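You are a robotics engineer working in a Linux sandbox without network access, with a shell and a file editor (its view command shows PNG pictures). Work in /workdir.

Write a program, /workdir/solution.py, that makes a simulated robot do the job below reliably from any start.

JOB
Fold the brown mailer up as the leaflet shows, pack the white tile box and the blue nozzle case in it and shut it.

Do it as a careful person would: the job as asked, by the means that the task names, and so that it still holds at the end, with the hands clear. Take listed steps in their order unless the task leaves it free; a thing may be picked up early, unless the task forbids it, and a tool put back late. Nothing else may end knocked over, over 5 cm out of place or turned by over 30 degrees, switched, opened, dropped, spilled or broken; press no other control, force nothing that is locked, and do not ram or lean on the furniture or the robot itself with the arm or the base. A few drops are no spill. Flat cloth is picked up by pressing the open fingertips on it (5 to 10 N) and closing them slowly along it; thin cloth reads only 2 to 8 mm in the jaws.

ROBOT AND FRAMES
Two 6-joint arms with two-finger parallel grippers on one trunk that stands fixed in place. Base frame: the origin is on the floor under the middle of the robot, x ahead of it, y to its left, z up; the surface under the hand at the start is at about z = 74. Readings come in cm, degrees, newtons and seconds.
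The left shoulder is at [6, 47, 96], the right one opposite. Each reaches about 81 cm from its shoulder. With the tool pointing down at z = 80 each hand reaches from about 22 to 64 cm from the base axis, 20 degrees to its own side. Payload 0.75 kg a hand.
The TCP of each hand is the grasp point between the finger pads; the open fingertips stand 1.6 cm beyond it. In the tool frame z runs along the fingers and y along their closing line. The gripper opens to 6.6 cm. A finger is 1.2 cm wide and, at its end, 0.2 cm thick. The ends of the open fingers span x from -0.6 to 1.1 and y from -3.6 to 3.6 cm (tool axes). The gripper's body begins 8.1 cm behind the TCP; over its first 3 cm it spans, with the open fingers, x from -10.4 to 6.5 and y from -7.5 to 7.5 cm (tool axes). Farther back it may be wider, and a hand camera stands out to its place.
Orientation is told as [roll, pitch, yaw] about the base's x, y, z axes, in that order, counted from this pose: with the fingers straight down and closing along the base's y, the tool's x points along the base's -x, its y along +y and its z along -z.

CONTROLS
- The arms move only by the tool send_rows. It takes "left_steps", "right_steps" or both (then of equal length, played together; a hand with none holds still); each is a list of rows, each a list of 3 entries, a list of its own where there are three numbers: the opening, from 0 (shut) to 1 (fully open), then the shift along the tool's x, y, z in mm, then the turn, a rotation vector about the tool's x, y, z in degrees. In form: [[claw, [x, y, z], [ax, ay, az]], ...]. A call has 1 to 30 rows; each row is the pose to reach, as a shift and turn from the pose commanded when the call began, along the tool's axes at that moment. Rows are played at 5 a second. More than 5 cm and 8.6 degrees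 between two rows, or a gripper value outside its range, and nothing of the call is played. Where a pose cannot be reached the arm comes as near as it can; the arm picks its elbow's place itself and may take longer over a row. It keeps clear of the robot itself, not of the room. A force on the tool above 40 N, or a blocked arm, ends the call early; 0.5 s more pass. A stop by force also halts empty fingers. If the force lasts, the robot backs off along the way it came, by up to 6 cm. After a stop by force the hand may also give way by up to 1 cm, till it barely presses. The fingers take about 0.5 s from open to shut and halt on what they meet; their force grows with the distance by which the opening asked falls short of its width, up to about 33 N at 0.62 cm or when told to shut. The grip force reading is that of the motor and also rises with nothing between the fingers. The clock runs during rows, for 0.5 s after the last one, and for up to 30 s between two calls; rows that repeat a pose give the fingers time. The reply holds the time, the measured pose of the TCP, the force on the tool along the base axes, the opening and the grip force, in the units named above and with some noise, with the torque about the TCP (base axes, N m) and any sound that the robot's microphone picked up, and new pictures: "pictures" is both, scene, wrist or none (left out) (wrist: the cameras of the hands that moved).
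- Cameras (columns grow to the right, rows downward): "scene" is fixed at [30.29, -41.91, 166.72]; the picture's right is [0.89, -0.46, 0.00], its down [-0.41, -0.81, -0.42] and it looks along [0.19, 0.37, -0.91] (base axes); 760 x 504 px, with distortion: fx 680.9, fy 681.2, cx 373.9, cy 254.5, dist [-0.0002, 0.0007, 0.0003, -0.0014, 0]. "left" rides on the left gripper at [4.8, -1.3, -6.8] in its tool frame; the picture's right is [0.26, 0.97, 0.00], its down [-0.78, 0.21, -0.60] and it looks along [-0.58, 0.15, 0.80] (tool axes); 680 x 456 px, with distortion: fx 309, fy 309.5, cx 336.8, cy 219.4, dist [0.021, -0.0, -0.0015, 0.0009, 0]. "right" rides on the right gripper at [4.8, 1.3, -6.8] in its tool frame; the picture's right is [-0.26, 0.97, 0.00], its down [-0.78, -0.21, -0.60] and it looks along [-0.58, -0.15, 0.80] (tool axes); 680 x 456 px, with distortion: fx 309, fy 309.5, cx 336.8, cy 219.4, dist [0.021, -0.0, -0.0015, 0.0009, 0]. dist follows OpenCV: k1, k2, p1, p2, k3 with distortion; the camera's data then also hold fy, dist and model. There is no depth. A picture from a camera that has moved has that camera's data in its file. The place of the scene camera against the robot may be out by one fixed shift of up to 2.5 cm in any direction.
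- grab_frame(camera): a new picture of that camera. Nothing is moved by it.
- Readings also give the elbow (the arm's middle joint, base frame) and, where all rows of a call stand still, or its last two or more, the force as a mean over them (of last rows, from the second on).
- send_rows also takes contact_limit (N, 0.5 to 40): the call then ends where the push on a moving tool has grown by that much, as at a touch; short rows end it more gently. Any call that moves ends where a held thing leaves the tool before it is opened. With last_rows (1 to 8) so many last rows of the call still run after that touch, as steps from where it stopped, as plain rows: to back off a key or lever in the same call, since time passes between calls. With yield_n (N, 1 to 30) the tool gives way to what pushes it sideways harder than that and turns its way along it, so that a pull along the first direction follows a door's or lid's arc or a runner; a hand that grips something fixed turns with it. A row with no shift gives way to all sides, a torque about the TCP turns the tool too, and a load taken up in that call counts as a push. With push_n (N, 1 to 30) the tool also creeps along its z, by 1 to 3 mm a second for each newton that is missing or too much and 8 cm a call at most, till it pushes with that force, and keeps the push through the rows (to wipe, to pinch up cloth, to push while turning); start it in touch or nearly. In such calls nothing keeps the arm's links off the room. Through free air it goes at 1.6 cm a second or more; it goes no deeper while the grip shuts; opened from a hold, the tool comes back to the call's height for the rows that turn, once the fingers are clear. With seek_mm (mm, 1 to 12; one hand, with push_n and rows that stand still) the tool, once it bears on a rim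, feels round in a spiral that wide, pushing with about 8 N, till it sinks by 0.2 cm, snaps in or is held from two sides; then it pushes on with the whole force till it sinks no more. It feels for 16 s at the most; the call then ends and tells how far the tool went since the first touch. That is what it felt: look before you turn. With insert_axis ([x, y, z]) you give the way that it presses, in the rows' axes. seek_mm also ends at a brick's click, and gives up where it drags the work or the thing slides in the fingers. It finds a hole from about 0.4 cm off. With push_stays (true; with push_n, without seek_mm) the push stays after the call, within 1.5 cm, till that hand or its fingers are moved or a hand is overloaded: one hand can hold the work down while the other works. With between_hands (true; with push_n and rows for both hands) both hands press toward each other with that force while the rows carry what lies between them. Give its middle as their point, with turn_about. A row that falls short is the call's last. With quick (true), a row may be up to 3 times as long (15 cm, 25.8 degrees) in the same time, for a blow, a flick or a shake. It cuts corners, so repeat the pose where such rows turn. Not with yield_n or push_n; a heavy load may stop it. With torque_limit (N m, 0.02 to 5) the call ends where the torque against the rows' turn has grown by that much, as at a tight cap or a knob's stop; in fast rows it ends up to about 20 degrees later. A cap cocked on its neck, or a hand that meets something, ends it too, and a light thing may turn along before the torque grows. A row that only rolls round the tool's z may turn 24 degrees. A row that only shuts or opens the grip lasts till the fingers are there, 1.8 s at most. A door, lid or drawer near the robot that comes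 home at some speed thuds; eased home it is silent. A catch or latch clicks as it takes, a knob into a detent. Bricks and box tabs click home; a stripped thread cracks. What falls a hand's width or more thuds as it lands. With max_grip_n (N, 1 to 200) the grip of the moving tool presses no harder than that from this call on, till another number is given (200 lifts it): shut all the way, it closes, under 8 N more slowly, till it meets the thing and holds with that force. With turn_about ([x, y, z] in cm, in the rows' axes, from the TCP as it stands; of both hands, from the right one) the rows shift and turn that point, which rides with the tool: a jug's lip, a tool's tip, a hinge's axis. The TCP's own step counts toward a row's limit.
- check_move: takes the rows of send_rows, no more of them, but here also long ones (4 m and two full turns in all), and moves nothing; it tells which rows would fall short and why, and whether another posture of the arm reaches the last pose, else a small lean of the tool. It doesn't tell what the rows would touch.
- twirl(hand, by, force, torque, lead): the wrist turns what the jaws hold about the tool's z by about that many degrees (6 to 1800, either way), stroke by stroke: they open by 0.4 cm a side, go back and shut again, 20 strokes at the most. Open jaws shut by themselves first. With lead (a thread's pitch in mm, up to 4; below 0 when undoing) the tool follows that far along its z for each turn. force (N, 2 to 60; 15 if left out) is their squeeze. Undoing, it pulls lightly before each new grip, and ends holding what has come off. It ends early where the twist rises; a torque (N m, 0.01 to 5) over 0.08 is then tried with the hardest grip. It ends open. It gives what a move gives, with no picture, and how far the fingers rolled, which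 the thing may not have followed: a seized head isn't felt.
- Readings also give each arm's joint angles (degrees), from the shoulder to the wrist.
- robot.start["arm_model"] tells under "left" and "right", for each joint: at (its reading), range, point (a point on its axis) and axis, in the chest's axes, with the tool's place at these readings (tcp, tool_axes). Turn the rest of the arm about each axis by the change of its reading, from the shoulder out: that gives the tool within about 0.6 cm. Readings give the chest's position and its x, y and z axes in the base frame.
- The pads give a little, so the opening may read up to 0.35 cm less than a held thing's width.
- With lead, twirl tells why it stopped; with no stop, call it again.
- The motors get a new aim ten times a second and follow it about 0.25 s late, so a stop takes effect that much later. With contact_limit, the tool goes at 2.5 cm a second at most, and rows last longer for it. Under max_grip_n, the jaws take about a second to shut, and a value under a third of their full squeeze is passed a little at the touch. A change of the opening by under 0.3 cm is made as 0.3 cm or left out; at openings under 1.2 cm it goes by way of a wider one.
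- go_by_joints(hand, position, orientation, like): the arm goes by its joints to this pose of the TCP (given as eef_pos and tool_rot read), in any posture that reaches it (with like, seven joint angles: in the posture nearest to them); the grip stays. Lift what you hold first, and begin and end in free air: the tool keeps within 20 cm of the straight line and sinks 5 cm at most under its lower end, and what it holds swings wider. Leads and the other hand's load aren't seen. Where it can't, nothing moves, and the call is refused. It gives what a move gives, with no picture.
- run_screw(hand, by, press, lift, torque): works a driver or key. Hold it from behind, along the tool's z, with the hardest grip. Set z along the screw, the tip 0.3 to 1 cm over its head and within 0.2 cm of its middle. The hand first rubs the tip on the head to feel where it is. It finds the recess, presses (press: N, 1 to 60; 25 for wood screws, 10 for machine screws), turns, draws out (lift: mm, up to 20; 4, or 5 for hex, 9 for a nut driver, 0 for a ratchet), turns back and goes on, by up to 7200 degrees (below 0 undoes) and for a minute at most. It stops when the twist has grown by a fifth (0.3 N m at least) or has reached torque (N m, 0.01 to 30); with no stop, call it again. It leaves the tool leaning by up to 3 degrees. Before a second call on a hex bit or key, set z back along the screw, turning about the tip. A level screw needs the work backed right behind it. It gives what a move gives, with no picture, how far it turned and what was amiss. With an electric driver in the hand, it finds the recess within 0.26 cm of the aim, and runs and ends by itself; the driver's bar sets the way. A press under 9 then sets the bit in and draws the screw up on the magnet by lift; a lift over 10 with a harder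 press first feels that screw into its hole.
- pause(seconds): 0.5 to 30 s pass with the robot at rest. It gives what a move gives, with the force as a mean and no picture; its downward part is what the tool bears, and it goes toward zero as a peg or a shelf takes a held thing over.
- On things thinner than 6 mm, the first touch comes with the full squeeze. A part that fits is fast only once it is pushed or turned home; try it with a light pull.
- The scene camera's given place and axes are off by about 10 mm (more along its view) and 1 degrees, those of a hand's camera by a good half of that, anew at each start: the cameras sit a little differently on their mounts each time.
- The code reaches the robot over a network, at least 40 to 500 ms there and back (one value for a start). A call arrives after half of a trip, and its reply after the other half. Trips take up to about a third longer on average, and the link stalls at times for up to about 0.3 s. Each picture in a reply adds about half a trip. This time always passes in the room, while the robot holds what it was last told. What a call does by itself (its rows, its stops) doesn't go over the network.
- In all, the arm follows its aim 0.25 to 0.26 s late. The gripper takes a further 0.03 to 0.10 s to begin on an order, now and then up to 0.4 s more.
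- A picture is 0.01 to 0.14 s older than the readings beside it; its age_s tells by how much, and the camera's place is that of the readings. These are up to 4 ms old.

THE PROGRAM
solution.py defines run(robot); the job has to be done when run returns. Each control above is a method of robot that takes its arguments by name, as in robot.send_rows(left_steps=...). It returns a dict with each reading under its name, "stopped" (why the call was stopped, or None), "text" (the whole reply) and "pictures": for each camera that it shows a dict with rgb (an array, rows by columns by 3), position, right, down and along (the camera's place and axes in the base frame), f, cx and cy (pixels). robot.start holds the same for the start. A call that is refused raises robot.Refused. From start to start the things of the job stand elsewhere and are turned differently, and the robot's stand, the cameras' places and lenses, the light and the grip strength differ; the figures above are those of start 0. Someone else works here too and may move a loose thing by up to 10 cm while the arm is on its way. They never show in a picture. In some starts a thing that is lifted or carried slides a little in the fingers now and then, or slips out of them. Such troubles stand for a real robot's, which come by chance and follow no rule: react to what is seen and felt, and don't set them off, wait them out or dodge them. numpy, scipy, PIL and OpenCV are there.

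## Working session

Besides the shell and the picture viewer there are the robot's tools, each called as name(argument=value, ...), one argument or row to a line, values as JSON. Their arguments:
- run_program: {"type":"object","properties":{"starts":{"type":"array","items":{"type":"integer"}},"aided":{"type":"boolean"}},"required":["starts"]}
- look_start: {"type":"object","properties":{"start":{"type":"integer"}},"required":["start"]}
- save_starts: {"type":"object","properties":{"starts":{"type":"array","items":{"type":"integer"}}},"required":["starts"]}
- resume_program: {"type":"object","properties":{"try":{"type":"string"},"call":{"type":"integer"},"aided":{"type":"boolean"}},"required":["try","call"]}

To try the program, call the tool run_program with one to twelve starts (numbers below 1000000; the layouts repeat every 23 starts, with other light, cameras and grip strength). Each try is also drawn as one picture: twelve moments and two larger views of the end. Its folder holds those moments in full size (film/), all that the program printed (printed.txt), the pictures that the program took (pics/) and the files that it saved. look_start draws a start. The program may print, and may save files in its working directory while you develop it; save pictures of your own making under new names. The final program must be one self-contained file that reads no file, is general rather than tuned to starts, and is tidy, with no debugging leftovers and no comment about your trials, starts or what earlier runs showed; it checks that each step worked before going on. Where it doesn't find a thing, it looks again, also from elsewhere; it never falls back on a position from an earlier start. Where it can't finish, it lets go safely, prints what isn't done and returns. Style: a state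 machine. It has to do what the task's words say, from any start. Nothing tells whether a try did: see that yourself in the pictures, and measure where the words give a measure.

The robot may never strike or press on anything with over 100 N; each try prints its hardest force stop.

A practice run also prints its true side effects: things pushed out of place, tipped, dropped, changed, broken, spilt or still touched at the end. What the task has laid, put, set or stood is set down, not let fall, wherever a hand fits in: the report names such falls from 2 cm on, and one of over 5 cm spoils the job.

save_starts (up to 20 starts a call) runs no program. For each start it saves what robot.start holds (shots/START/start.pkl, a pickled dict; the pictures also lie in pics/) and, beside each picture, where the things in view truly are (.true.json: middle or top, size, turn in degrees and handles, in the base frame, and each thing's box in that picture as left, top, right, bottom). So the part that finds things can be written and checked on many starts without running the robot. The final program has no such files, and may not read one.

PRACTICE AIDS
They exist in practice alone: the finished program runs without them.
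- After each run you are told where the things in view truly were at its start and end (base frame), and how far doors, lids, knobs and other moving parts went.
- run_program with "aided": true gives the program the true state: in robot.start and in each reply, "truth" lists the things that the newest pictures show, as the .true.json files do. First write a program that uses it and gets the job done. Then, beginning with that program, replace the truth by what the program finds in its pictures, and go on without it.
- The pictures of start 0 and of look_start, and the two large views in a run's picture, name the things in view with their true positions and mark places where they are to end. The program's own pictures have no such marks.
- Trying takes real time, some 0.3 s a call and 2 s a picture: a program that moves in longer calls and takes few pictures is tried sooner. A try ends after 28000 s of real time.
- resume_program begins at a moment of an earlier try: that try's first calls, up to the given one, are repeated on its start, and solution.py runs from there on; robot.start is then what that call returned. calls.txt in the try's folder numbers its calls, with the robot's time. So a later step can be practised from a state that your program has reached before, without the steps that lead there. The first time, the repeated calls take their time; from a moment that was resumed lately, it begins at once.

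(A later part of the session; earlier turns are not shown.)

```bash
cd /workdir; cat src/a_motion.py src/b_mailer.py
```

```text
import copy
import cv2
import numpy as np
from collections import Counter, namedtuple
from contextlib import suppress
from enum import Enum
from scipy.optimize import least_squares
from scipy.spatial import cKDTree
from scipy.spatial.transform import Rotation

# Units are cm, degrees and newtons throughout.
EX, EY, EZ = np.eye(3)
ZERO = np.zeros(3)
TABLE = 74
SIDE = {"left": 1, "right": -1}
OTHER = {"left": "right", "right": "left"}


class Trouble(Exception):
    """A step cannot be finished."""


def require(condition, complaint):
    if not condition:
        raise Trouble(complaint)


# ---------------------------------------------------------------- geometry

def sin(a):
    return np.sin(np.radians(a))


def cos(a):
    return np.cos(np.radians(a))


def vec(*v):
    return np.array(v, float)


def norm(v):
    return float(np.linalg.norm(v))


def unit(v):
    return np.asarray(v, float) / norm(v)


def rot(v):
    """Rotation matrix of a rotation vector."""
    return cv2.Rodrigues(np.radians(np.asarray(v, float)))[0]


def rotvec(R):
    return Rotation.from_matrix(R).as_rotvec(degrees=True)


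def heading(v):
    return float(np.degrees(np.arctan2(v[1], v[0])))


def wrap(angle, period=360):
    return (angle + period / 2) % period - period / 2


def tool(z, x):
    """Tool axes with the fingers along z and the camera side toward x."""
    z = unit(z)
    x = unit(x - z * (x @ z))
    return np.stack([x, np.cross(z, x), z], 1)


def aim(hand, azimuth, elevation, roll):
    """Tool axes for a hand that reaches in from its own side of the mailer.

    Azimuth swings the wrist toward the lid. At roll 0 the camera hangs below
    the fingers, at -90 it faces the robot, at 180 it is on top."""
    s = SIDE[hand]
    flat = vec(sin(azimuth), s * cos(azimuth), 0)
    below = flat * sin(elevation) - EZ * cos(elevation)
    across = vec(cos(azimuth), -s * sin(azimuth), 0)
    return tool(-flat * cos(elevation) - EZ * sin(elevation), below * cos(roll) + across * sin(roll))


# -------------------------------------------------------------------- arms

# A goal for a hand in the mailer's frame: the point midway between the
# fingertips, the tool's axes, the opening and the force that it is to exert.
Key = namedtuple("Key", "p R grip force", defaults=[ZERO])

TIP = 1.6
HALF_OPENING = 3.3
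JOINTS = [0, 1, 3, 4, 5, 6]
JOINT_STIFFNESS = vec(.75, 4, 4, .175, .65, .175)
JOINT_LAG = vec(.18, .75, .5, .1, .3, .25)
JOINT_SAG = vec(0, .45, -.1, 0, .1, 0)


def pad_key(p, R, grip=0, force=ZERO):
    """The key that has p midway between the ends of the pads."""
    return Key(p - .45 * R[:, 0], R, grip, force)


def finger_key(p, R, grip, side, force=ZERO):
    """The key that puts the pad of the finger on the given side at p."""
    return pad_key(p - R[:, 1] * np.sign(R[:, 1] @ side) * HALF_OPENING * grip, R, grip, force)


def shifted(key, by):
    return key._replace(p=key.p + by)


class Arm:
    """Kinematics of one arm, its calibration and what it has been told."""

    def __init__(self, name, start):
        model = start["arm_model"][name]
        chest = vec(0, 0, round(start["chest position"][2]))
        self.name = name
        self.zero = np.array(model["at"])[JOINTS]
        self.limits = np.array(model["range"])[JOINTS]
        self.points = np.array(model["point"])[JOINTS] + chest
        self.axes = np.array([unit(a) for a in np.array(model["axis"])[JOINTS]])
        self.tcp = np.array(model["tcp"]) + chest
        self.tcp_axes = Rotation.from_matrix(np.array(model["tool_axes"]).T).as_matrix()
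        self.shoulder = vec(6, 47 * SIDE[name], chest[2])
        # Joint offsets, camera shift and turn, shoulder shift and turn.
        self.errors = np.zeros(18)
        self.grip = 1.0
        self.lagging = np.zeros(6)
        self.trim = np.zeros(6)
        self.read(start)
        self.reset()

    def chain(self, q):
        R, t, points, axes = np.eye(3), ZERO, [], []
        for point, axis, angle in zip(self.points, self.axes, q - self.zero):
            points.append(R @ point + t)
            axes.append(R @ axis)
            Q = rot(axis * angle)
            t, R = t + R @ (point - Q @ point), R @ Q
        return R @ self.tcp + t, R @ self.tcp_axes, np.array(points), np.array(axes)

    def invert(self, p, R, q):
        """Joint angles near q for a pose as the motors read it, and what is left over."""
        weight = vec(1, 1, 1, .3, .3, .3)
        for _ in range(40):
            p_now, R_now, points, axes = self.chain(q)
            miss = np.r_[p - p_now, rotvec(R @ R_now.T)] * weight
            if norm(miss) < .005:
                break
            J = np.vstack([np.radians(np.cross(axes, p_now - points)).T, axes.T]) * weight[:, None]
            dq = np.linalg.solve(J.T @ J + 1e-4 * np.eye(6), J.T @ miss)
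            q = np.clip(q + dq * min(1, 15 / np.abs(dq).max()), *self.limits.T)
        return q, norm(miss)

    def true_tcp(self, q, errors=None):
        e = self.errors if errors is None else errors
        p, R = self.chain(q + e[:6])[:2]
        B = rot(e[15:])
        return B @ (p - self.shoulder) + self.shoulder + e[12:15], B @ R

    def tip(self, q):
        p, R = self.true_tcp(q)
        return p + TIP * R[:, 2], R

    def solve(self, tip, R, q):
        e = self.errors
        B = rot(e[15:])
        p = B.T @ (tip - TIP * R[:, 2] - self.shoulder - e[12:15]) + self.shoulder
        q, miss = self.invert(p, B.T @ R, q + e[:6])
        return q - e[:6], miss

    def read(self, reply):
        R = Rotation.from_euler("xyz", reply[self.name + "_tool_rot"], degrees=True).as_matrix()
        q = np.array(reply[self.name + "_joint angles"])[JOINTS]
        self.measured = self.invert(np.array(reply[self.name + "_eef_pos"]), R * [-1, 1, -1], q)[0]
        self.width = reply[self.name + "_gripper_width"]

    def reset(self):
        """At the start and after a stop, the robot's commanded pose is about the one where it stands."""
        self.goal, self.force, self.rests = self.measured.copy(), ZERO, 0
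        self.command = self.chain(self.goal)[:2]

    def rest(self):
        """At rest in free air, the arm's miss tells how far the robot's commanded pose is off the one kept here."""
        self.rests += 1
        share = max(1 / self.rests, .12)
        (p, R), (p_goal, R_goal) = self.chain(self.measured)[:2], self.chain(self.goal)[:2]
        self.command = self.command[0] + share * (p - p_goal), rot(share * rotvec(R @ R_goal.T)) @ self.command[1]

    def lead(self, q, force):
        """The pose to command so that the soft joints stand at q and exert this force."""
        self.lagging = np.clip(self.lagging + (q - self.goal) / .25, -1, 1)
        self.goal, self.force = q, force
        p, R, points, axes = self.chain(q)
        torque = np.cross(axes, p + TIP * R[:, 2] - points) @ force / 100
        return self.chain(q + JOINT_LAG * self.lagging - JOINT_SAG + self.trim + torque / JOINT_STIFFNESS)[:2]


class Rig:
    """Moves both hands through keys that are given in the mailer's frame."""

    def __init__(self, robot):
        self.robot = robot
        self.arms = {name: Arm(name, robot.start) for name in SIDE}
        self.origin, self.axes = vec(35, 0, TABLE), np.eye(3)
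        self.clicks = 0

    def call(self, control, **arguments):
        reply = getattr(self.robot, control)(**arguments)
        if "left_eef_pos" in reply:
            for arm in self.arms.values():
                arm.read(reply)
        self.clicks += "heard: click" in reply["text"]
        return reply

    def local(self, p, R):
        return self.axes.T @ (p - self.origin), self.axes.T @ R

    def from_base(self, key):
        """A key that is given in the robot's base frame."""
        return Key(*self.local(key.p, key.R), key.grip, self.axes.T @ key.force)

    def key(self, hand):
        """What the hand was last told."""
        arm = self.arms[hand]
        return self.from_base(Key(*arm.tip(arm.goal), arm.grip, arm.force))

    def at(self, hand):
        """Where the fingertips have got to."""
        arm = self.arms[hand]
        return self.local(*arm.tip(arm.measured))[0]

    def lag(self, hand):
        return self.key(hand).p - self.at(hand)

    def joints(self, hand, p, R, q):
        q, miss = self.arms[hand].solve(self.origin + self.axes @ p, self.axes @ R, q)
        require(miss < .5, f"a pose is out of the {hand} arm's reach")
        return q

    def posture(self, hand, key):
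        """Joint angles for a key with the wrist bent downward, or None if it is out of reach."""
        arm = self.arms[hand]
        for forearm, roll in ((0, 0), (70, -110), (-70, 110), (40, 110), (-40, -110)):
            q, miss = arm.solve(self.origin + self.axes @ key.p, self.axes @ key.R, vec(45, 35, 95, forearm, 50, roll))
            if miss < .1 and q[4] > 0 and q[2] > 25:
                return q
        return None

    def travel(self, paths, **options):
        """Move through free air by the joints; each hand goes through its keys at its own pace."""
        plan = {}
        for hand, keys in paths.items():
            arm, plan[hand] = self.arms[hand], []
            q, arm.trim = arm.goal, np.zeros(6)
            for key in keys:
                end = self.posture(hand, key)
                require(end is not None, f"a pose is out of the {hand} arm's reach")
                way = [arm.tip(q + (end - q) * u) for u in np.linspace(0, 1, 9)]
                count = int(np.ceil(8 * max(max(norm(b[0] - a[0]) / 3.8, norm(rotvec(a[1].T @ b[1])) / 7.8, .1)
                                            for a, b in zip(way, way[1:]))))
                plan[hand] += [(q + (end - q) * u, key.grip, ZERO) for u in np.arange(1, count + 1) / count]
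                q = end
        count = max(map(len, plan.values()))
        self.play({hand: rows + rows[-1:] * (count - len(rows)) for hand, rows in plan.items()}, **options)
        for hand in paths:
            self.arms[hand].rest()

    def go(self, paths, step=.7, turn=6.5, dwell=0, **options):
        """Play each hand's keys in straight lines; keys of the same index are reached together."""
        last = {hand: self.key(hand) for hand in paths}
        plan = {hand: [] for hand in paths}
        for i in range(max(map(len, paths.values()))):
            goal = {hand: keys[min(i, len(keys) - 1)] for hand, keys in paths.items()}
            count = int(np.ceil(max(max(1, norm(goal[h].p - a.p) / step, norm(rotvec(a.R.T @ goal[h].R)) / turn,
                                        norm((goal[h].force - a.force) * [1, 1, .3]) / 2) for h, a in last.items())))
            for hand, a in last.items():
                b = goal[hand]
                q = plan[hand][-1][0] if plan[hand] else self.arms[hand].goal
                swing = rotvec(a.R.T @ b.R)
                for u in np.arange(1, count + 1) / count:
                    q = self.joints(hand, a.p + (b.p - a.p) * u, a.R @ rot(swing * u), q)
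                    plan[hand].append((q, a.grip + (b.grip - a.grip) * u, a.force + (b.force - a.force) * u))
            last = goal
        self.play({hand: rows + rows[-1:] * dwell for hand, rows in plan.items()}, **options)

    def play(self, plan, **options):
        """Send rows of joint goals, opening and force."""
        poses = {hand: [(*self.arms[hand].command, self.arms[hand].grip)] for hand in plan}
        for rows in zip(*plan.values()):
            ends = {h: (*self.arms[h].lead(q, self.axes @ force), grip) for h, (q, grip, force) in zip(plan, rows)}
            moves = {h: (p - poses[h][-1][0], rotvec(poses[h][-1][1].T @ R)) for h, (p, R, _) in ends.items()}
            count = int(np.ceil(max(max(1, norm(d) / 4.8, norm(w) / 8.3) for d, w in moves.values())))
            for hand, (d, w) in moves.items():
                p, R, _ = poses[hand][-1]
                poses[hand] += [(p + d * u, R @ rot(w * u), ends[hand][2]) for u in np.arange(1, count + 1) / count]
        for i in range(0, len(next(iter(poses.values()))) - 1, 30):
            steps = {}
            for hand, track in poses.items():
                (p0, R0, _), *batch = track[i:i + 31]
                steps[hand + "_steps"] = [[float(np.clip(grip, 0, 1)), (10 * R0.T @ (p - p0)).tolist(),
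                                           rotvec(R0.T @ R).tolist()] for p, R, grip in batch]
                self.arms[hand].command, self.arms[hand].grip = batch[-1][:2], batch[-1][2]
            reply = self.call("send_rows", **steps, **options)
            short = [hand for hand in SIDE if hand + " hand out of reach" in reply["text"]]
            for hand in SIDE if reply["stopped"] else short:
                self.arms[hand].reset()
            if reply["stopped"] or short:
                raise Trouble(f"a move was cut short ({reply['stopped'] or 'out of reach'})")

    def lift(self, hand, by):
        """Take the load off a hand and move it straight away."""
        key = self.key(hand)._replace(force=ZERO)
        self.go({hand: [key, shifted(key, by)]}, step=2)

    def settle(self, *hands, tolerance=.12):
        """In free air, trim the commands until the fingertips are at their goal. The trim lasts till they travel."""
        for _ in range(3):
            off = [hand for hand in hands if norm(self.lag(hand)) > tolerance]
            if not off:
                return
            for arm in map(self.arms.get, off):
                miss = arm.goal - arm.measured
                miss[np.abs(miss) < .06] = 0
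                arm.trim = arm.trim + miss * np.where(np.sign(miss) * arm.lagging > .9, .8, .3)
                arm.lagging = np.where(miss != 0, np.sign(miss), arm.lagging)
            self.play({hand: [(self.arms[hand].goal, self.arms[hand].grip, ZERO)] * 2 for hand in off})


# ------------------------------------------------------------------ mailer
# The mailer's frame has its origin on the table under the middle of the base,
# x toward the lid, y to the left. Outlines are those of the flat blank.

CARD = .28
Panel = namedtuple("Panel", "parent hinge out outline")


def arc(x, y, radius, start, end, count):
    return [(x + radius * cos(a), y + radius * sin(a)) for a in np.linspace(start, end, count)]


def mirrored(half):
    return half + [(x, -y) for x, y in half[::-1]]


def lay_out_panels():
    panels = {
        "base": Panel(None, ZERO, EX, mirrored([(-4.64, 8.33), (4.64, 8.33)])),
        "front": Panel("base", -4.64 * EX, -EX, mirrored(arc(-10.7, 0, 1.1, 15, 90, 4) + [(-10.7, 8), (-4.64, 8)])),
        "back": Panel("base", 4.64 * EX, EX, mirrored([(4.64, 8), (10.75, 8)])),
        "lid": Panel("back", 10.75 * EX, EX, mirrored([(10.75, 7.2), (19.7, 7.2)])),
        "tuck": Panel("lid", 19.7 * EX, EX, mirrored([(19.7, 6.7)] + arc(22.9, 4.4, 2.3, 90, 0, 5))),
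    }
    ear = [(4.95, 8), (10.55, 8), (10.45, 9.7), (8.9, 12.2), (5.3, 12.2), (4.95, 11.9)]
    wing = [(10.95, 7.2), (11.6, 9.2), (13, 11), (14.9, 12.3), (17.2, 12.3), (19.1, 7.2)]
    for side, s in SIDE.items():
        for name, parent, outline in (
                ("front ear", "front", [(-x, y) for x, y in ear]),
                ("back ear", "back", ear),
                ("wing", "lid", wing),
                ("outer", "base", [(-4.78, 8.33), (4.78, 8.33), (4.78, 14.43), (-4.78, 14.43)]),
                ("top", side + " outer", [(-4.38, 14.43), (4.38, 14.43), (4.38, 15.1), (-4.38, 15.1)]),
                ("inner", side + " top", [(-4.35, 15.1), (4.35, 15.1), (4.05, 21.05), (-4.05, 21.05)])):
            panels[f"{side} {name}"] = Panel(parent, s * outline[0][1] * EY, s * EY, [(x, s * y) for x, y in outline])
    return panels


PANELS = lay_out_panels()


def fold(angles):
    """Turn and shift of every panel for the given crease angles."""
    poses = {"base": (np.eye(3), ZERO)}
    for name, panel in list(PANELS.items())[1:]:
        R, t = poses[panel.parent]
        Q = rot(np.cross(panel.out, EZ) * angles.get(name, 0))
        hinge = panel.hinge + EZ * CARD / 2
        poses[name] = R @ Q, t + R @ (hinge - Q @ hinge)
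    return poses


def spot(angles, name, x, y, z=0.0):
    """Where a point of the flat blank lies once folded, and the way its panel's inner face looks."""
    R, t = fold(angles)[name]
    return R @ vec(x, y, z) + t, R[:, 2]
```

```bash
cd /workdir; cat src/c_vision.py src/d_cameras.py
```

```text
# ------------------------------------------------------------------ vision

CARD_WARMTH = .125


def disc(radius):
    return cv2.getStructuringElement(cv2.MORPH_ELLIPSE, (2 * int(radius) + 1,) * 2)


def grid(middle, reach, step, height):
    """Points of a level square, rows along x and columns along y."""
    span = np.arange(-round(reach / step), round(reach / step) + 1) * step
    x, y = np.meshgrid(middle[0] + span, middle[1] + span, indexing="ij")
    return np.stack([x, y, np.full_like(x, height)], -1)


def colour_cast(warmth):
    """How warm the grey table looks in a picture. The card's peak lies a fixed step above the table's."""
    counts, bounds = np.histogram(warmth, 75, (-.1, -.1 + 3 * CARD_WARMTH))
    counts = np.convolve(counts, [1, 2, 1], "same")
    peak = np.argmax(counts[:50] + .9 * counts[25:])
    return bounds[peak:peak + 2].mean()


class View:
    """A picture freed of distortion, sorted into card, table and neither, with its camera's pose."""

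    def __init__(self, picture, position, axes, play):
        self.position, self.axes, self.play = position, axes, play
        self.focal, self.middle = vec(picture["f"], picture["fy"]), vec(picture["cx"], picture["cy"])
        lens = np.vstack([np.c_[np.diag(self.focal), self.middle], EZ])
        rgb = cv2.undistort(picture["rgb"], lens, np.array(picture["dist"], float))
        red, green, blue = cv2.split(cv2.GaussianBlur(rgb.astype(np.float32), (0, 0), .8))
        total = red + green + blue + 20
        warmth, greenness = (red - blue) / total, (2 * green - red - blue) / total
        bright = total > .52 * np.percentile(total, 90)
        self.brown = (warmth - np.float32(colour_cast(warmth[bright]))) / np.float32(CARD_WARMTH)
        neutral = (np.abs(self.brown) < .3) & bright
        lit = neutral | (np.abs(self.brown - 1) < .3)
        self.light = total / np.float32(np.percentile((total * (1 + .35 * self.brown))[lit], 85) if lit.any() else 500)
        self.green = greenness - np.float32(np.median(greenness[lit]) if lit.any() else 0)
        self.card = (self.brown > .5) & (self.light > .25)
        self.table = (np.abs(self.brown) < .3) & (self.light > .55)
        self.votes = self.card.astype(np.float32) - self.table
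        self.edges, self.normals = self.trace()

    def trace(self):
        """Points on the border between card and table, and the border's outward normals."""
        card = cv2.morphologyEx(self.card.astype(np.uint8), cv2.MORPH_OPEN, disc(1))
        beside_table = cv2.dilate(cv2.erode(self.table.astype(np.uint8), disc(1)), disc(4))
        rows, columns = np.nonzero((card > cv2.erode(card, disc(1))) & (beside_table > 0))
        smooth = cv2.GaussianBlur(self.brown, (0, 0), 1.2)
        slope = np.stack([cv2.Sobel(smooth, cv2.CV_32F, *order)[rows, columns] for order in ((1, 0), (0, 1))], 1)
        normals = -slope / (np.linalg.norm(slope, axis=1, keepdims=True) + 1e-9)
        points, across = np.c_[columns, rows], np.linspace(-2.5, 3.5, 13)
        if len(points):
            profile = self.sample(self.brown, points[:, None] + normals[:, None] * across[:, None])
            share = np.clip(profile / np.maximum(profile[:, :1], .6), 0, 1)
            points = points + normals * (across[0] + .5 * share.sum(1, keepdims=True) - .25)
        return points[::2], normals[::2]

    def moved(self, change):
        other = copy.copy(self)
        other.position, other.axes = self.position + change[:3], rot(change[3:]) @ self.axes
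        return other

    def project(self, points):
        """Pixels and depths of points; what lies behind the camera falls outside the picture."""
        seen = (points - self.position) @ self.axes
        depth = seen[..., 2:]
        return np.where(depth > 1, seen[..., :2] / np.maximum(depth, 1) * self.focal + self.middle, -9), depth[..., 0]

    @staticmethod
    def sample(image, pixels):
        return cv2.remap(image.astype(np.float32), pixels.astype(np.float32), None, cv2.INTER_LINEAR)

    def at(self, image, points):
        return self.sample(image, self.project(points)[0])

    def scale(self, point):
        """Pixels to the centimetre at a point."""
        return self.focal[0] / max(norm(point - self.position), 15)

    def silhouette(self, polygons):
        mask = np.zeros(self.card.shape, np.uint8)
        for polygon in polygons:
            seen = (polygon - self.position) @ self.axes
            if seen[:, 2].min() < 1:
                kept = []
                for a, b in zip(seen, np.roll(seen, -1, 0)):
                    if a[2] >= 1:
                        kept.append(a)
                    if (a[2] >= 1) != (b[2] >= 1):
                        kept.append(a + (b - a) * (1 - a[2]) / (b[2] - a[2]))
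                seen = np.reshape(kept, (-1, 3))
            if len(seen):
                pixels = seen[:, :2] / seen[:, 2:] * self.focal + self.middle
                cv2.fillPoly(mask, [np.round(8 * pixels).astype(np.int32)], 1, shift=3)
        return mask


def sample_outlines():
    """Evenly spaced points on every panel's outline: panel number, point, direction and outward normal."""
    samples = []
    for number, corners in enumerate(CORNERS):
        following = np.roll(corners, -1, 0)
        winding = np.sign(np.cross(corners, following)[:, 2].sum())
        for a, b in zip(corners, following):
            count = round(norm(b - a) / .3)
            samples += [(number, a + (b - a) * (i + .5) / count, unit(b - a), winding * np.cross(unit(b - a), EZ))
                        for i in range(count)]
    return [np.array(column) for column in zip(*samples)]


def lineage(name):
    return [name] + lineage(PANELS[name].parent) if name else []


CREASES = list(PANELS)[1:]
CORNERS = [np.array([(x, y, CARD / 2) for x, y in panel.outline]) for panel in PANELS.values()]
OWNER, POINTS, ALONG, OUTWARD = sample_outlines()
MOVED_BY = np.array([[crease in lineage(name) for crease in CREASES] for name in PANELS])


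class Mailer:
    """What is known of the mailer: its pose, its crease angles and how uncertain each angle is."""

    def __init__(self, origin, yaw):
        self.origin, self.axes = origin, rot(yaw * EZ)
        self.angles = dict.fromkeys(CREASES, 0.0)
        self.doubt = dict.fromkeys(CREASES, .01)

    def __getitem__(self, crease):
        return self.angles[crease]

    @property
    def yaw(self):
        return heading(self.axes[:, 0])

    def expect(self, crease, angle, doubt):
        self.angles[crease], self.doubt[crease] = angle, doubt

    def changed(self, change):
        """A copy that is shifted, turned and folded by this much."""
        other = copy.copy(self)
        other.origin, other.axes = self.origin + change[:3], rot(change[3:6]) @ self.axes
        other.angles = {crease: self[crease] + more for crease, more in zip(CREASES, change[6:])}
        return other

    def poses(self):
        return [(self.axes @ R, self.axes @ t + self.origin) for R, t in fold(self.angles).values()]

    def polygons(self):
        return [corners @ R.T + t for corners, (R, t) in zip(CORNERS, self.poses())]

    def cover(self, views):
        """Square centimetres of card less those of table that the model covers in the pictures."""
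        polygons = self.polygons()
        return sum(view.votes[view.silhouette(polygons) > 0].sum() / view.scale(self.origin) ** 2 for view in views)

    def misfit(self, view):
        """Square centimetres of table that a picture shows well inside the model's outline."""
        scale = view.scale(self.origin)
        inside = cv2.distanceTransform(view.silhouette(self.polygons()), cv2.DIST_L2, 3) / scale
        return np.sum(view.table & (inside > .5)) / scale ** 2

    def search(self, view, reach, turn):
        """Slide and turn the outline over a picture to where it fits best. Tells the share of it that is seen."""
        step, size = .5, 30
        ground = grid(self.origin, reach + size, step, self.origin[2])
        votes = view.at(view.votes, ground)
        fits = []
        for angle in np.arange(-turn, turn + 1, 3):
            shape = np.zeros((2 * round(size / step) + 1,) * 2, np.uint8)
            for polygon in self.changed(np.r_[ZERO, angle * EZ, np.zeros(len(CREASES))]).polygons():
                rays = polygon - view.position
                shadow = view.position + rays * (self.origin[2] - view.position[2]) / rays[:, 2:] - self.origin
                cv2.fillPoly(shape, [np.round(8 * (shadow[:, 1::-1] + size) / step).astype(np.int32)], 1, shift=3)
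            scores = cv2.matchTemplate(votes, 2 * shape.astype(np.float32) - cv2.dilate(shape, disc(4)), cv2.TM_CCORR)
            place = np.unravel_index(scores.argmax(), scores.shape)
            fits.append((scores[place] / (2 * shape.sum()), angle, *(np.array(place) * step - reach)))
        share, angle, x, y = max(fits)
        self.origin, self.axes = self.origin + vec(x, y, 0), rot(angle * EZ) @ self.axes
        return share

    def scan(self, views):
        """Try each uncertain crease over its likely range and keep the angle that explains the pictures best."""
        change = np.zeros(6 + len(CREASES))
        loose = [(6 + i, self.doubt[crease]) for i, crease in enumerate(CREASES) if self.doubt[crease] > 9]
        for index, doubt in loose * 2:
            def merit(more):
                change[index] = more
                return self.changed(change).cover(views) - (more / doubt) ** 2
            change[index] = max(np.linspace(-3, 3, 19) * doubt, key=merit)
        return change

    def residuals(self, view, gate):
        """How far the border in a picture lies from the model's outline, with slopes and weights."""
        poses = self.poses()
        R, t = (np.array(part)[OWNER] for part in zip(*poses))
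        points, along, outward = (np.einsum("nij,nj->ni", R, v) for v in (POINTS, ALONG, OUTWARD))
        points += t
        normals = np.cross(points - view.position, along)
        normals *= np.sign(np.sum(normals * outward, 1, keepdims=True)) / np.linalg.norm(normals, axis=1, keepdims=True)
        points += R[:, :, 2] * np.sign(np.sum(normals * R[:, :, 2], 1, keepdims=True)) * CARD / 2
        pixels, depth = view.project(points)
        free = view.at(1 - view.silhouette(self.polygons()), (points + .35 * normals)[None])[0] > .9
        shown = np.flatnonzero(free & (depth > 3))
        if not len(shown) or not len(view.edges):
            return np.zeros(0), np.zeros((0, 12 + len(CREASES))), np.zeros(0)
        flat = (normals[shown] @ view.axes)[:, :2]
        flat /= np.linalg.norm(flat, axis=1, keepdims=True) + 1e-9
        reach = (gate + .15) * view.scale(self.origin) + 1
        distance, nearest = cKDTree(np.c_[pixels[shown], flat * reach]).query(np.c_[view.edges, view.normals * reach])
        matched, i = distance < reach, shown[nearest[distance < reach]]
        P, n, size = points[i], normals[i], depth[i] / view.focal[0]
        rays = np.c_[(view.edges[matched] - view.middle) / view.focal, np.ones(len(i))] @ view.axes.T * depth[i, None]
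        miss = np.sum(n * (P - view.position - rays), 1)
        creases = [np.cross(P - Q @ (panel.hinge + EZ * CARD / 2) - s, n) @ (Q @ np.cross(panel.out, EZ))
                   for panel, (Q, s) in list(zip(PANELS.values(), poses))[1:]]
        slopes = np.c_[n, np.radians(np.cross(P - self.origin, n)), np.radians(creases).T * MOVED_BY[OWNER[i]],
                       -n, -np.radians(np.cross(rays, n))]
        noise = np.maximum(.04 + .3 * size, gate / 6)
        return miss, slopes, size / noise ** 2 / (1 + (3 * miss / gate) ** 2)

    def adjust(self, views, pose_doubt, start=None):
        """Fit pose, creases and cameras to the borders in the pictures. Gives their changes and the information."""
        own = 6 + len(CREASES)
        prior = np.concatenate([pose_doubt, list(self.doubt.values())] + [view.play for view in views]) ** -2.0
        change = np.zeros(len(prior))
        if start is not None:
            change[:own] = start
        for gate in (3, 2.2, 1.6, 1.2, .9, .7, .5, .4, .3, .3, .3):
            information, pull = np.diag(prior), -prior * change
            for k, view in enumerate(views):
                used = np.r_[:own, own + 6 * k:own + 6 * k + 6]
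                miss, slopes, weights = self.changed(change).residuals(view.moved(change[used[own:]]), gate)
                information[np.ix_(used, used)] += slopes.T * weights @ slopes
                pull[used] -= slopes.T * weights @ miss
            change += np.linalg.solve(information, pull)
        return change, information

    def observe(self, views, shift, turn):
        """The mailer as the pictures show it, if it has moved by about this shift and turn."""
        pose_doubt = vec(shift, shift, .03, .5, .5, turn)
        start = self.scan(views)
        if start.any():
            moved = self.adjust(views, pose_doubt, start)[0]
            start = np.r_[moved[:6], self.changed(np.r_[moved[:6], 0 * start[6:]]).scan(views)[6:]]
        change, information = self.adjust(views, pose_doubt, start)
        seen = self.changed(change)
        seen.doubt = dict(zip(CREASES, np.sqrt(np.diag(np.linalg.inv(information)))[6:]))
        seen.origin[2], seen.axes = self.origin[2], rot(seen.yaw * EZ)
        return seen


# ------------------------------------------------------------------ things

Thing = namedtuple("Thing", "name length width height")
Place = namedtuple("Place", "p yaw")
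TILES, NOZZLES = Thing("tile box", 7, 4.5, 1.7), Thing("nozzle case", 6, 4, 1.8)


def find_thing(thing, view, middle, reach, base):
    """Places within reach of a point where the thing is seen lying at this height, nearest first.

    The tile box is known by the green stripe beside its print, the nozzle case by its label in a blue frame."""
    step = .1 if reach > 15 else .05
    plane = grid(middle, reach + 4, step, base + thing.height)
    if thing is TILES:
        mark, size = view.at(view.green, plane) > .14, (7, .87)
    else:
        mark, size = view.at(view.brown, plane) < -1.1, (4.85, 2.85)
    outlines, nesting = cv2.findContours(mark.astype(np.uint8), cv2.RETR_CCOMP, cv2.CHAIN_APPROX_SIMPLE)
    places = []
    for i, outline in enumerate(outlines):
        a, b, c, _ = plane[0, 0] * [1, 1, 0] + np.c_[cv2.boxPoints(cv2.minAreaRect(outline))[:, ::-1] * step, [0] * 4]
        long, short = sorted((b - a, c - b), key=norm, reverse=True)
        is_hole, filled = nesting[0, i, 3] >= 0, cv2.contourArea(outline) * step ** 2 > .6 * size[0] * size[1]
        off_size = max(abs(norm(long) - size[0]), abs(norm(short) - size[1]))
        if is_hole != (thing is NOZZLES) or not filled or off_size > .6:
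            continue
        p, along = (a + c) / 2 + base * EZ, unit(long)
        if thing is TILES:
            across = np.cross(EZ, along)
            band = p + thing.height * EZ + np.linspace(-2.8, 2.8, 57)[:, None, None] * along
            ink = [np.abs(np.diff(view.at(view.light, band + np.linspace(.9, 3.3, 13)[:, None] * s * across), axis=0))
                   for s in (1, -1)]
            left, right = map(np.median, ink)
            if max(left, right) < 2 * min(left, right):
                continue
            p = p + across * (thing.width - size[1]) / 2 * np.sign(left - right)
        if norm((p - middle)[:2]) < reach:
            places.append(Place(p, heading(along)))
    return sorted(places, key=lambda place: norm(place.p - middle))


# ----------------------------------------------------------------- cameras

# A camera's pose as it follows from the flat blank, had that lain exactly where it was thought to lie.
Sighting = namedtuple("Sighting", "camera joints blank position axes weight")
ARM_DOUBT = np.r_[[1.5] * 3, [2.5] * 3, [.6] * 3, [.7] * 3, [.5] * 3, [.7] * 3]
SCENE_DOUBT = vec(1.3, 1.3, 1.8, 1, 1, 1)


def camera_pose(picture):
    axes = np.stack([picture[name] for name in ("right", "down", "along")], 1)
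    return np.array(picture["position"], float), Rotation.from_matrix(axes).as_matrix()


class Cameras:
    """Takes views, and calibrates cameras and arms against the flat blank."""

    def __init__(self, rig):
        pictures = rig.robot.start["pictures"]
        self.rig = rig
        self.scene, self.scene_errors = camera_pose(pictures["scene"]), np.zeros(6)
        self.mounts = {}
        for hand, arm in rig.arms.items():
            (p, R), (position, axes) = arm.chain(arm.measured)[:2], camera_pose(pictures[hand])
            self.mounts[hand] = R.T @ (position - p), R.T @ axes
        self.sightings, self.blanks = [], []

    def pose(self, camera, joints, errors=None):
        if camera == "scene":
            e = self.scene_errors if errors is None else errors
            return self.scene[0] + e[:3], rot(e[3:]) @ self.scene[1]
        arm, (shift, turn) = self.rig.arms[camera], self.mounts[camera]
        e = arm.errors if errors is None else errors
        p, R = arm.true_tcp(joints, e)
        return p + R @ (shift + e[6:9]), R @ rot(e[9:12]) @ turn

    def view(self, camera):
        picture = self.rig.call("grab_frame", camera=camera)["pictures"][camera]
        joints, play = None, vec(.02, .02, .02, .02, .02, .02)
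        if camera != "scene":
            arm, (shift, turn), (position, axes) = self.rig.arms[camera], self.mounts[camera], camera_pose(picture)
            joints = arm.invert(position - axes @ turn.T @ shift, axes @ turn.T, arm.measured)[0]
            play = vec(.1, .1, .1, .3, .3, .3) * (1 + norm(arm.force) / 4)
        view = View(picture, *self.pose(camera, joints), play)
        view.camera, view.joints = camera, joints
        return view

    def key(self, hand, R, target, distance):
        """The key from which a hand's camera sees a point just beyond the fingers."""
        shift, turn = self.mounts[hand]
        return Key(target - distance * R @ turn @ vec(0, -sin(10), cos(10)) + R @ (TIP * EZ - shift), R, 1)

    def start_series(self, mailer):
        """The sightings that follow are of the blank lying still about here."""
        self.blanks.append(vec(*mailer.origin[:2], mailer.yaw))

    def sight(self, view):
        """Note how a view shows the flat blank. Tells whether it does so well."""
        x, y, yaw = self.blanks[-1]
        blank = Mailer(vec(x, y, TABLE), yaw)
        share = blank.search(view, 7, 6)
        view.play = vec(3, 3, 3, 5, 5, 5)
        change, information = blank.adjust([view], np.full(6, 1e-3))
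        view = view.moved(change[-6:])
        floor = vec(.05, .05, .05, .15, .15, .15) * (.1 if view.camera == "scene" else 1)
        spread = np.linalg.inv(information)[-6:, -6:] + np.diag(floor ** 2)
        if share < .15 or blank.misfit(view) > 5 or norm(np.sqrt(np.diag(spread)[:3])) > 3:
            return False
        weight = np.linalg.cholesky(np.linalg.inv(spread)).T @ np.kron(np.eye(2), blank.axes)
        self.sightings.append(Sighting(view.camera, view.joints, len(self.blanks) - 1,
                                       blank.axes.T @ (view.position - blank.origin), blank.axes.T @ view.axes, weight))
        return True

    def calibrate(self):
        """Fit the errors of arms and cameras and the blank's poses to all sightings. Gives the blank as it lies."""
        parts = {"left": slice(0, 18), "right": slice(18, 36), "scene": slice(36, 42)}
        doubt = np.r_[ARM_DOUBT, ARM_DOUBT, SCENE_DOUBT]

        def misses(x):
            rows = []
            for s in self.sightings:
                (p, R), blank = self.pose(s.camera, s.joints, x[parts[s.camera]]), x[42:].reshape(-1, 3)[s.blank]
                back, origin = rot(-blank[2] * EZ), vec(*blank[:2], TABLE)
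                rows.append(s.weight @ np.r_[back @ (p - origin) - s.position, rotvec(back @ R @ s.axes.T)])
            return np.array(rows)

        x = np.r_[self.rig.arms["left"].errors, self.rig.arms["right"].errors, self.scene_errors, np.ravel(self.blanks)]
        trust = np.ones((len(self.sightings), 1))
        for _ in range(3):
            x = least_squares(lambda x: np.r_[np.ravel(misses(x) * trust), x[:42] / doubt], x, max_nfev=3).x
            trust = (1 + np.mean(misses(x) ** 2, 1, keepdims=True) / 3) ** -.5
        for hand, arm in self.rig.arms.items():
            arm.errors = x[parts[hand]]
        self.scene_errors, self.blanks = x[parts["scene"]], list(x[42:].reshape(-1, 3))
        return Mailer(vec(*self.blanks[-1][:2], TABLE), self.blanks[-1][2])


class TableMap:
    """How far points lie from the table's edge and from anything that stands on it, the job's things aside."""

    MIDDLE, REACH, STEP = vec(45, 0), 70, .5

    def __init__(self, scenes, blank, places):
        ground = grid(self.MIDDLE, self.REACH, self.STEP, TABLE)
        bare = scenes[0].at(cv2.dilate(scenes[0].silhouette(blank.polygons()), disc(4)), ground) > .5
        for view in scenes:
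            even = cv2.morphologyEx(cv2.GaussianBlur(view.light, (0, 0), .7), cv2.MORPH_GRADIENT, disc(1)) < .05
            bare |= view.at(view.table & even, ground) > .7
        for place in places:
            bare |= np.linalg.norm(ground - place.p, axis=2) < 6
        bare = cv2.medianBlur(bare.astype(np.uint8), 3)
        pieces = cv2.connectedComponents(cv2.morphologyEx(bare, cv2.MORPH_OPEN, disc(2.5 / self.STEP)))[1]
        table = (pieces == pieces[self.cells(blank.origin)]).astype(np.uint8)
        inside, outside = (cv2.distanceTransform(mask, cv2.DIST_L2, 3) for mask in (table, 1 - table))
        self.distance = self.STEP * (inside - outside)

    def cells(self, points):
        index = np.round((points[..., :2] - self.MIDDLE + self.REACH) / self.STEP).astype(int)
        return tuple(np.clip(index, 0, round(2 * self.REACH / self.STEP)).T)

    def __call__(self, points):
        return self.distance[self.cells(points)]
```

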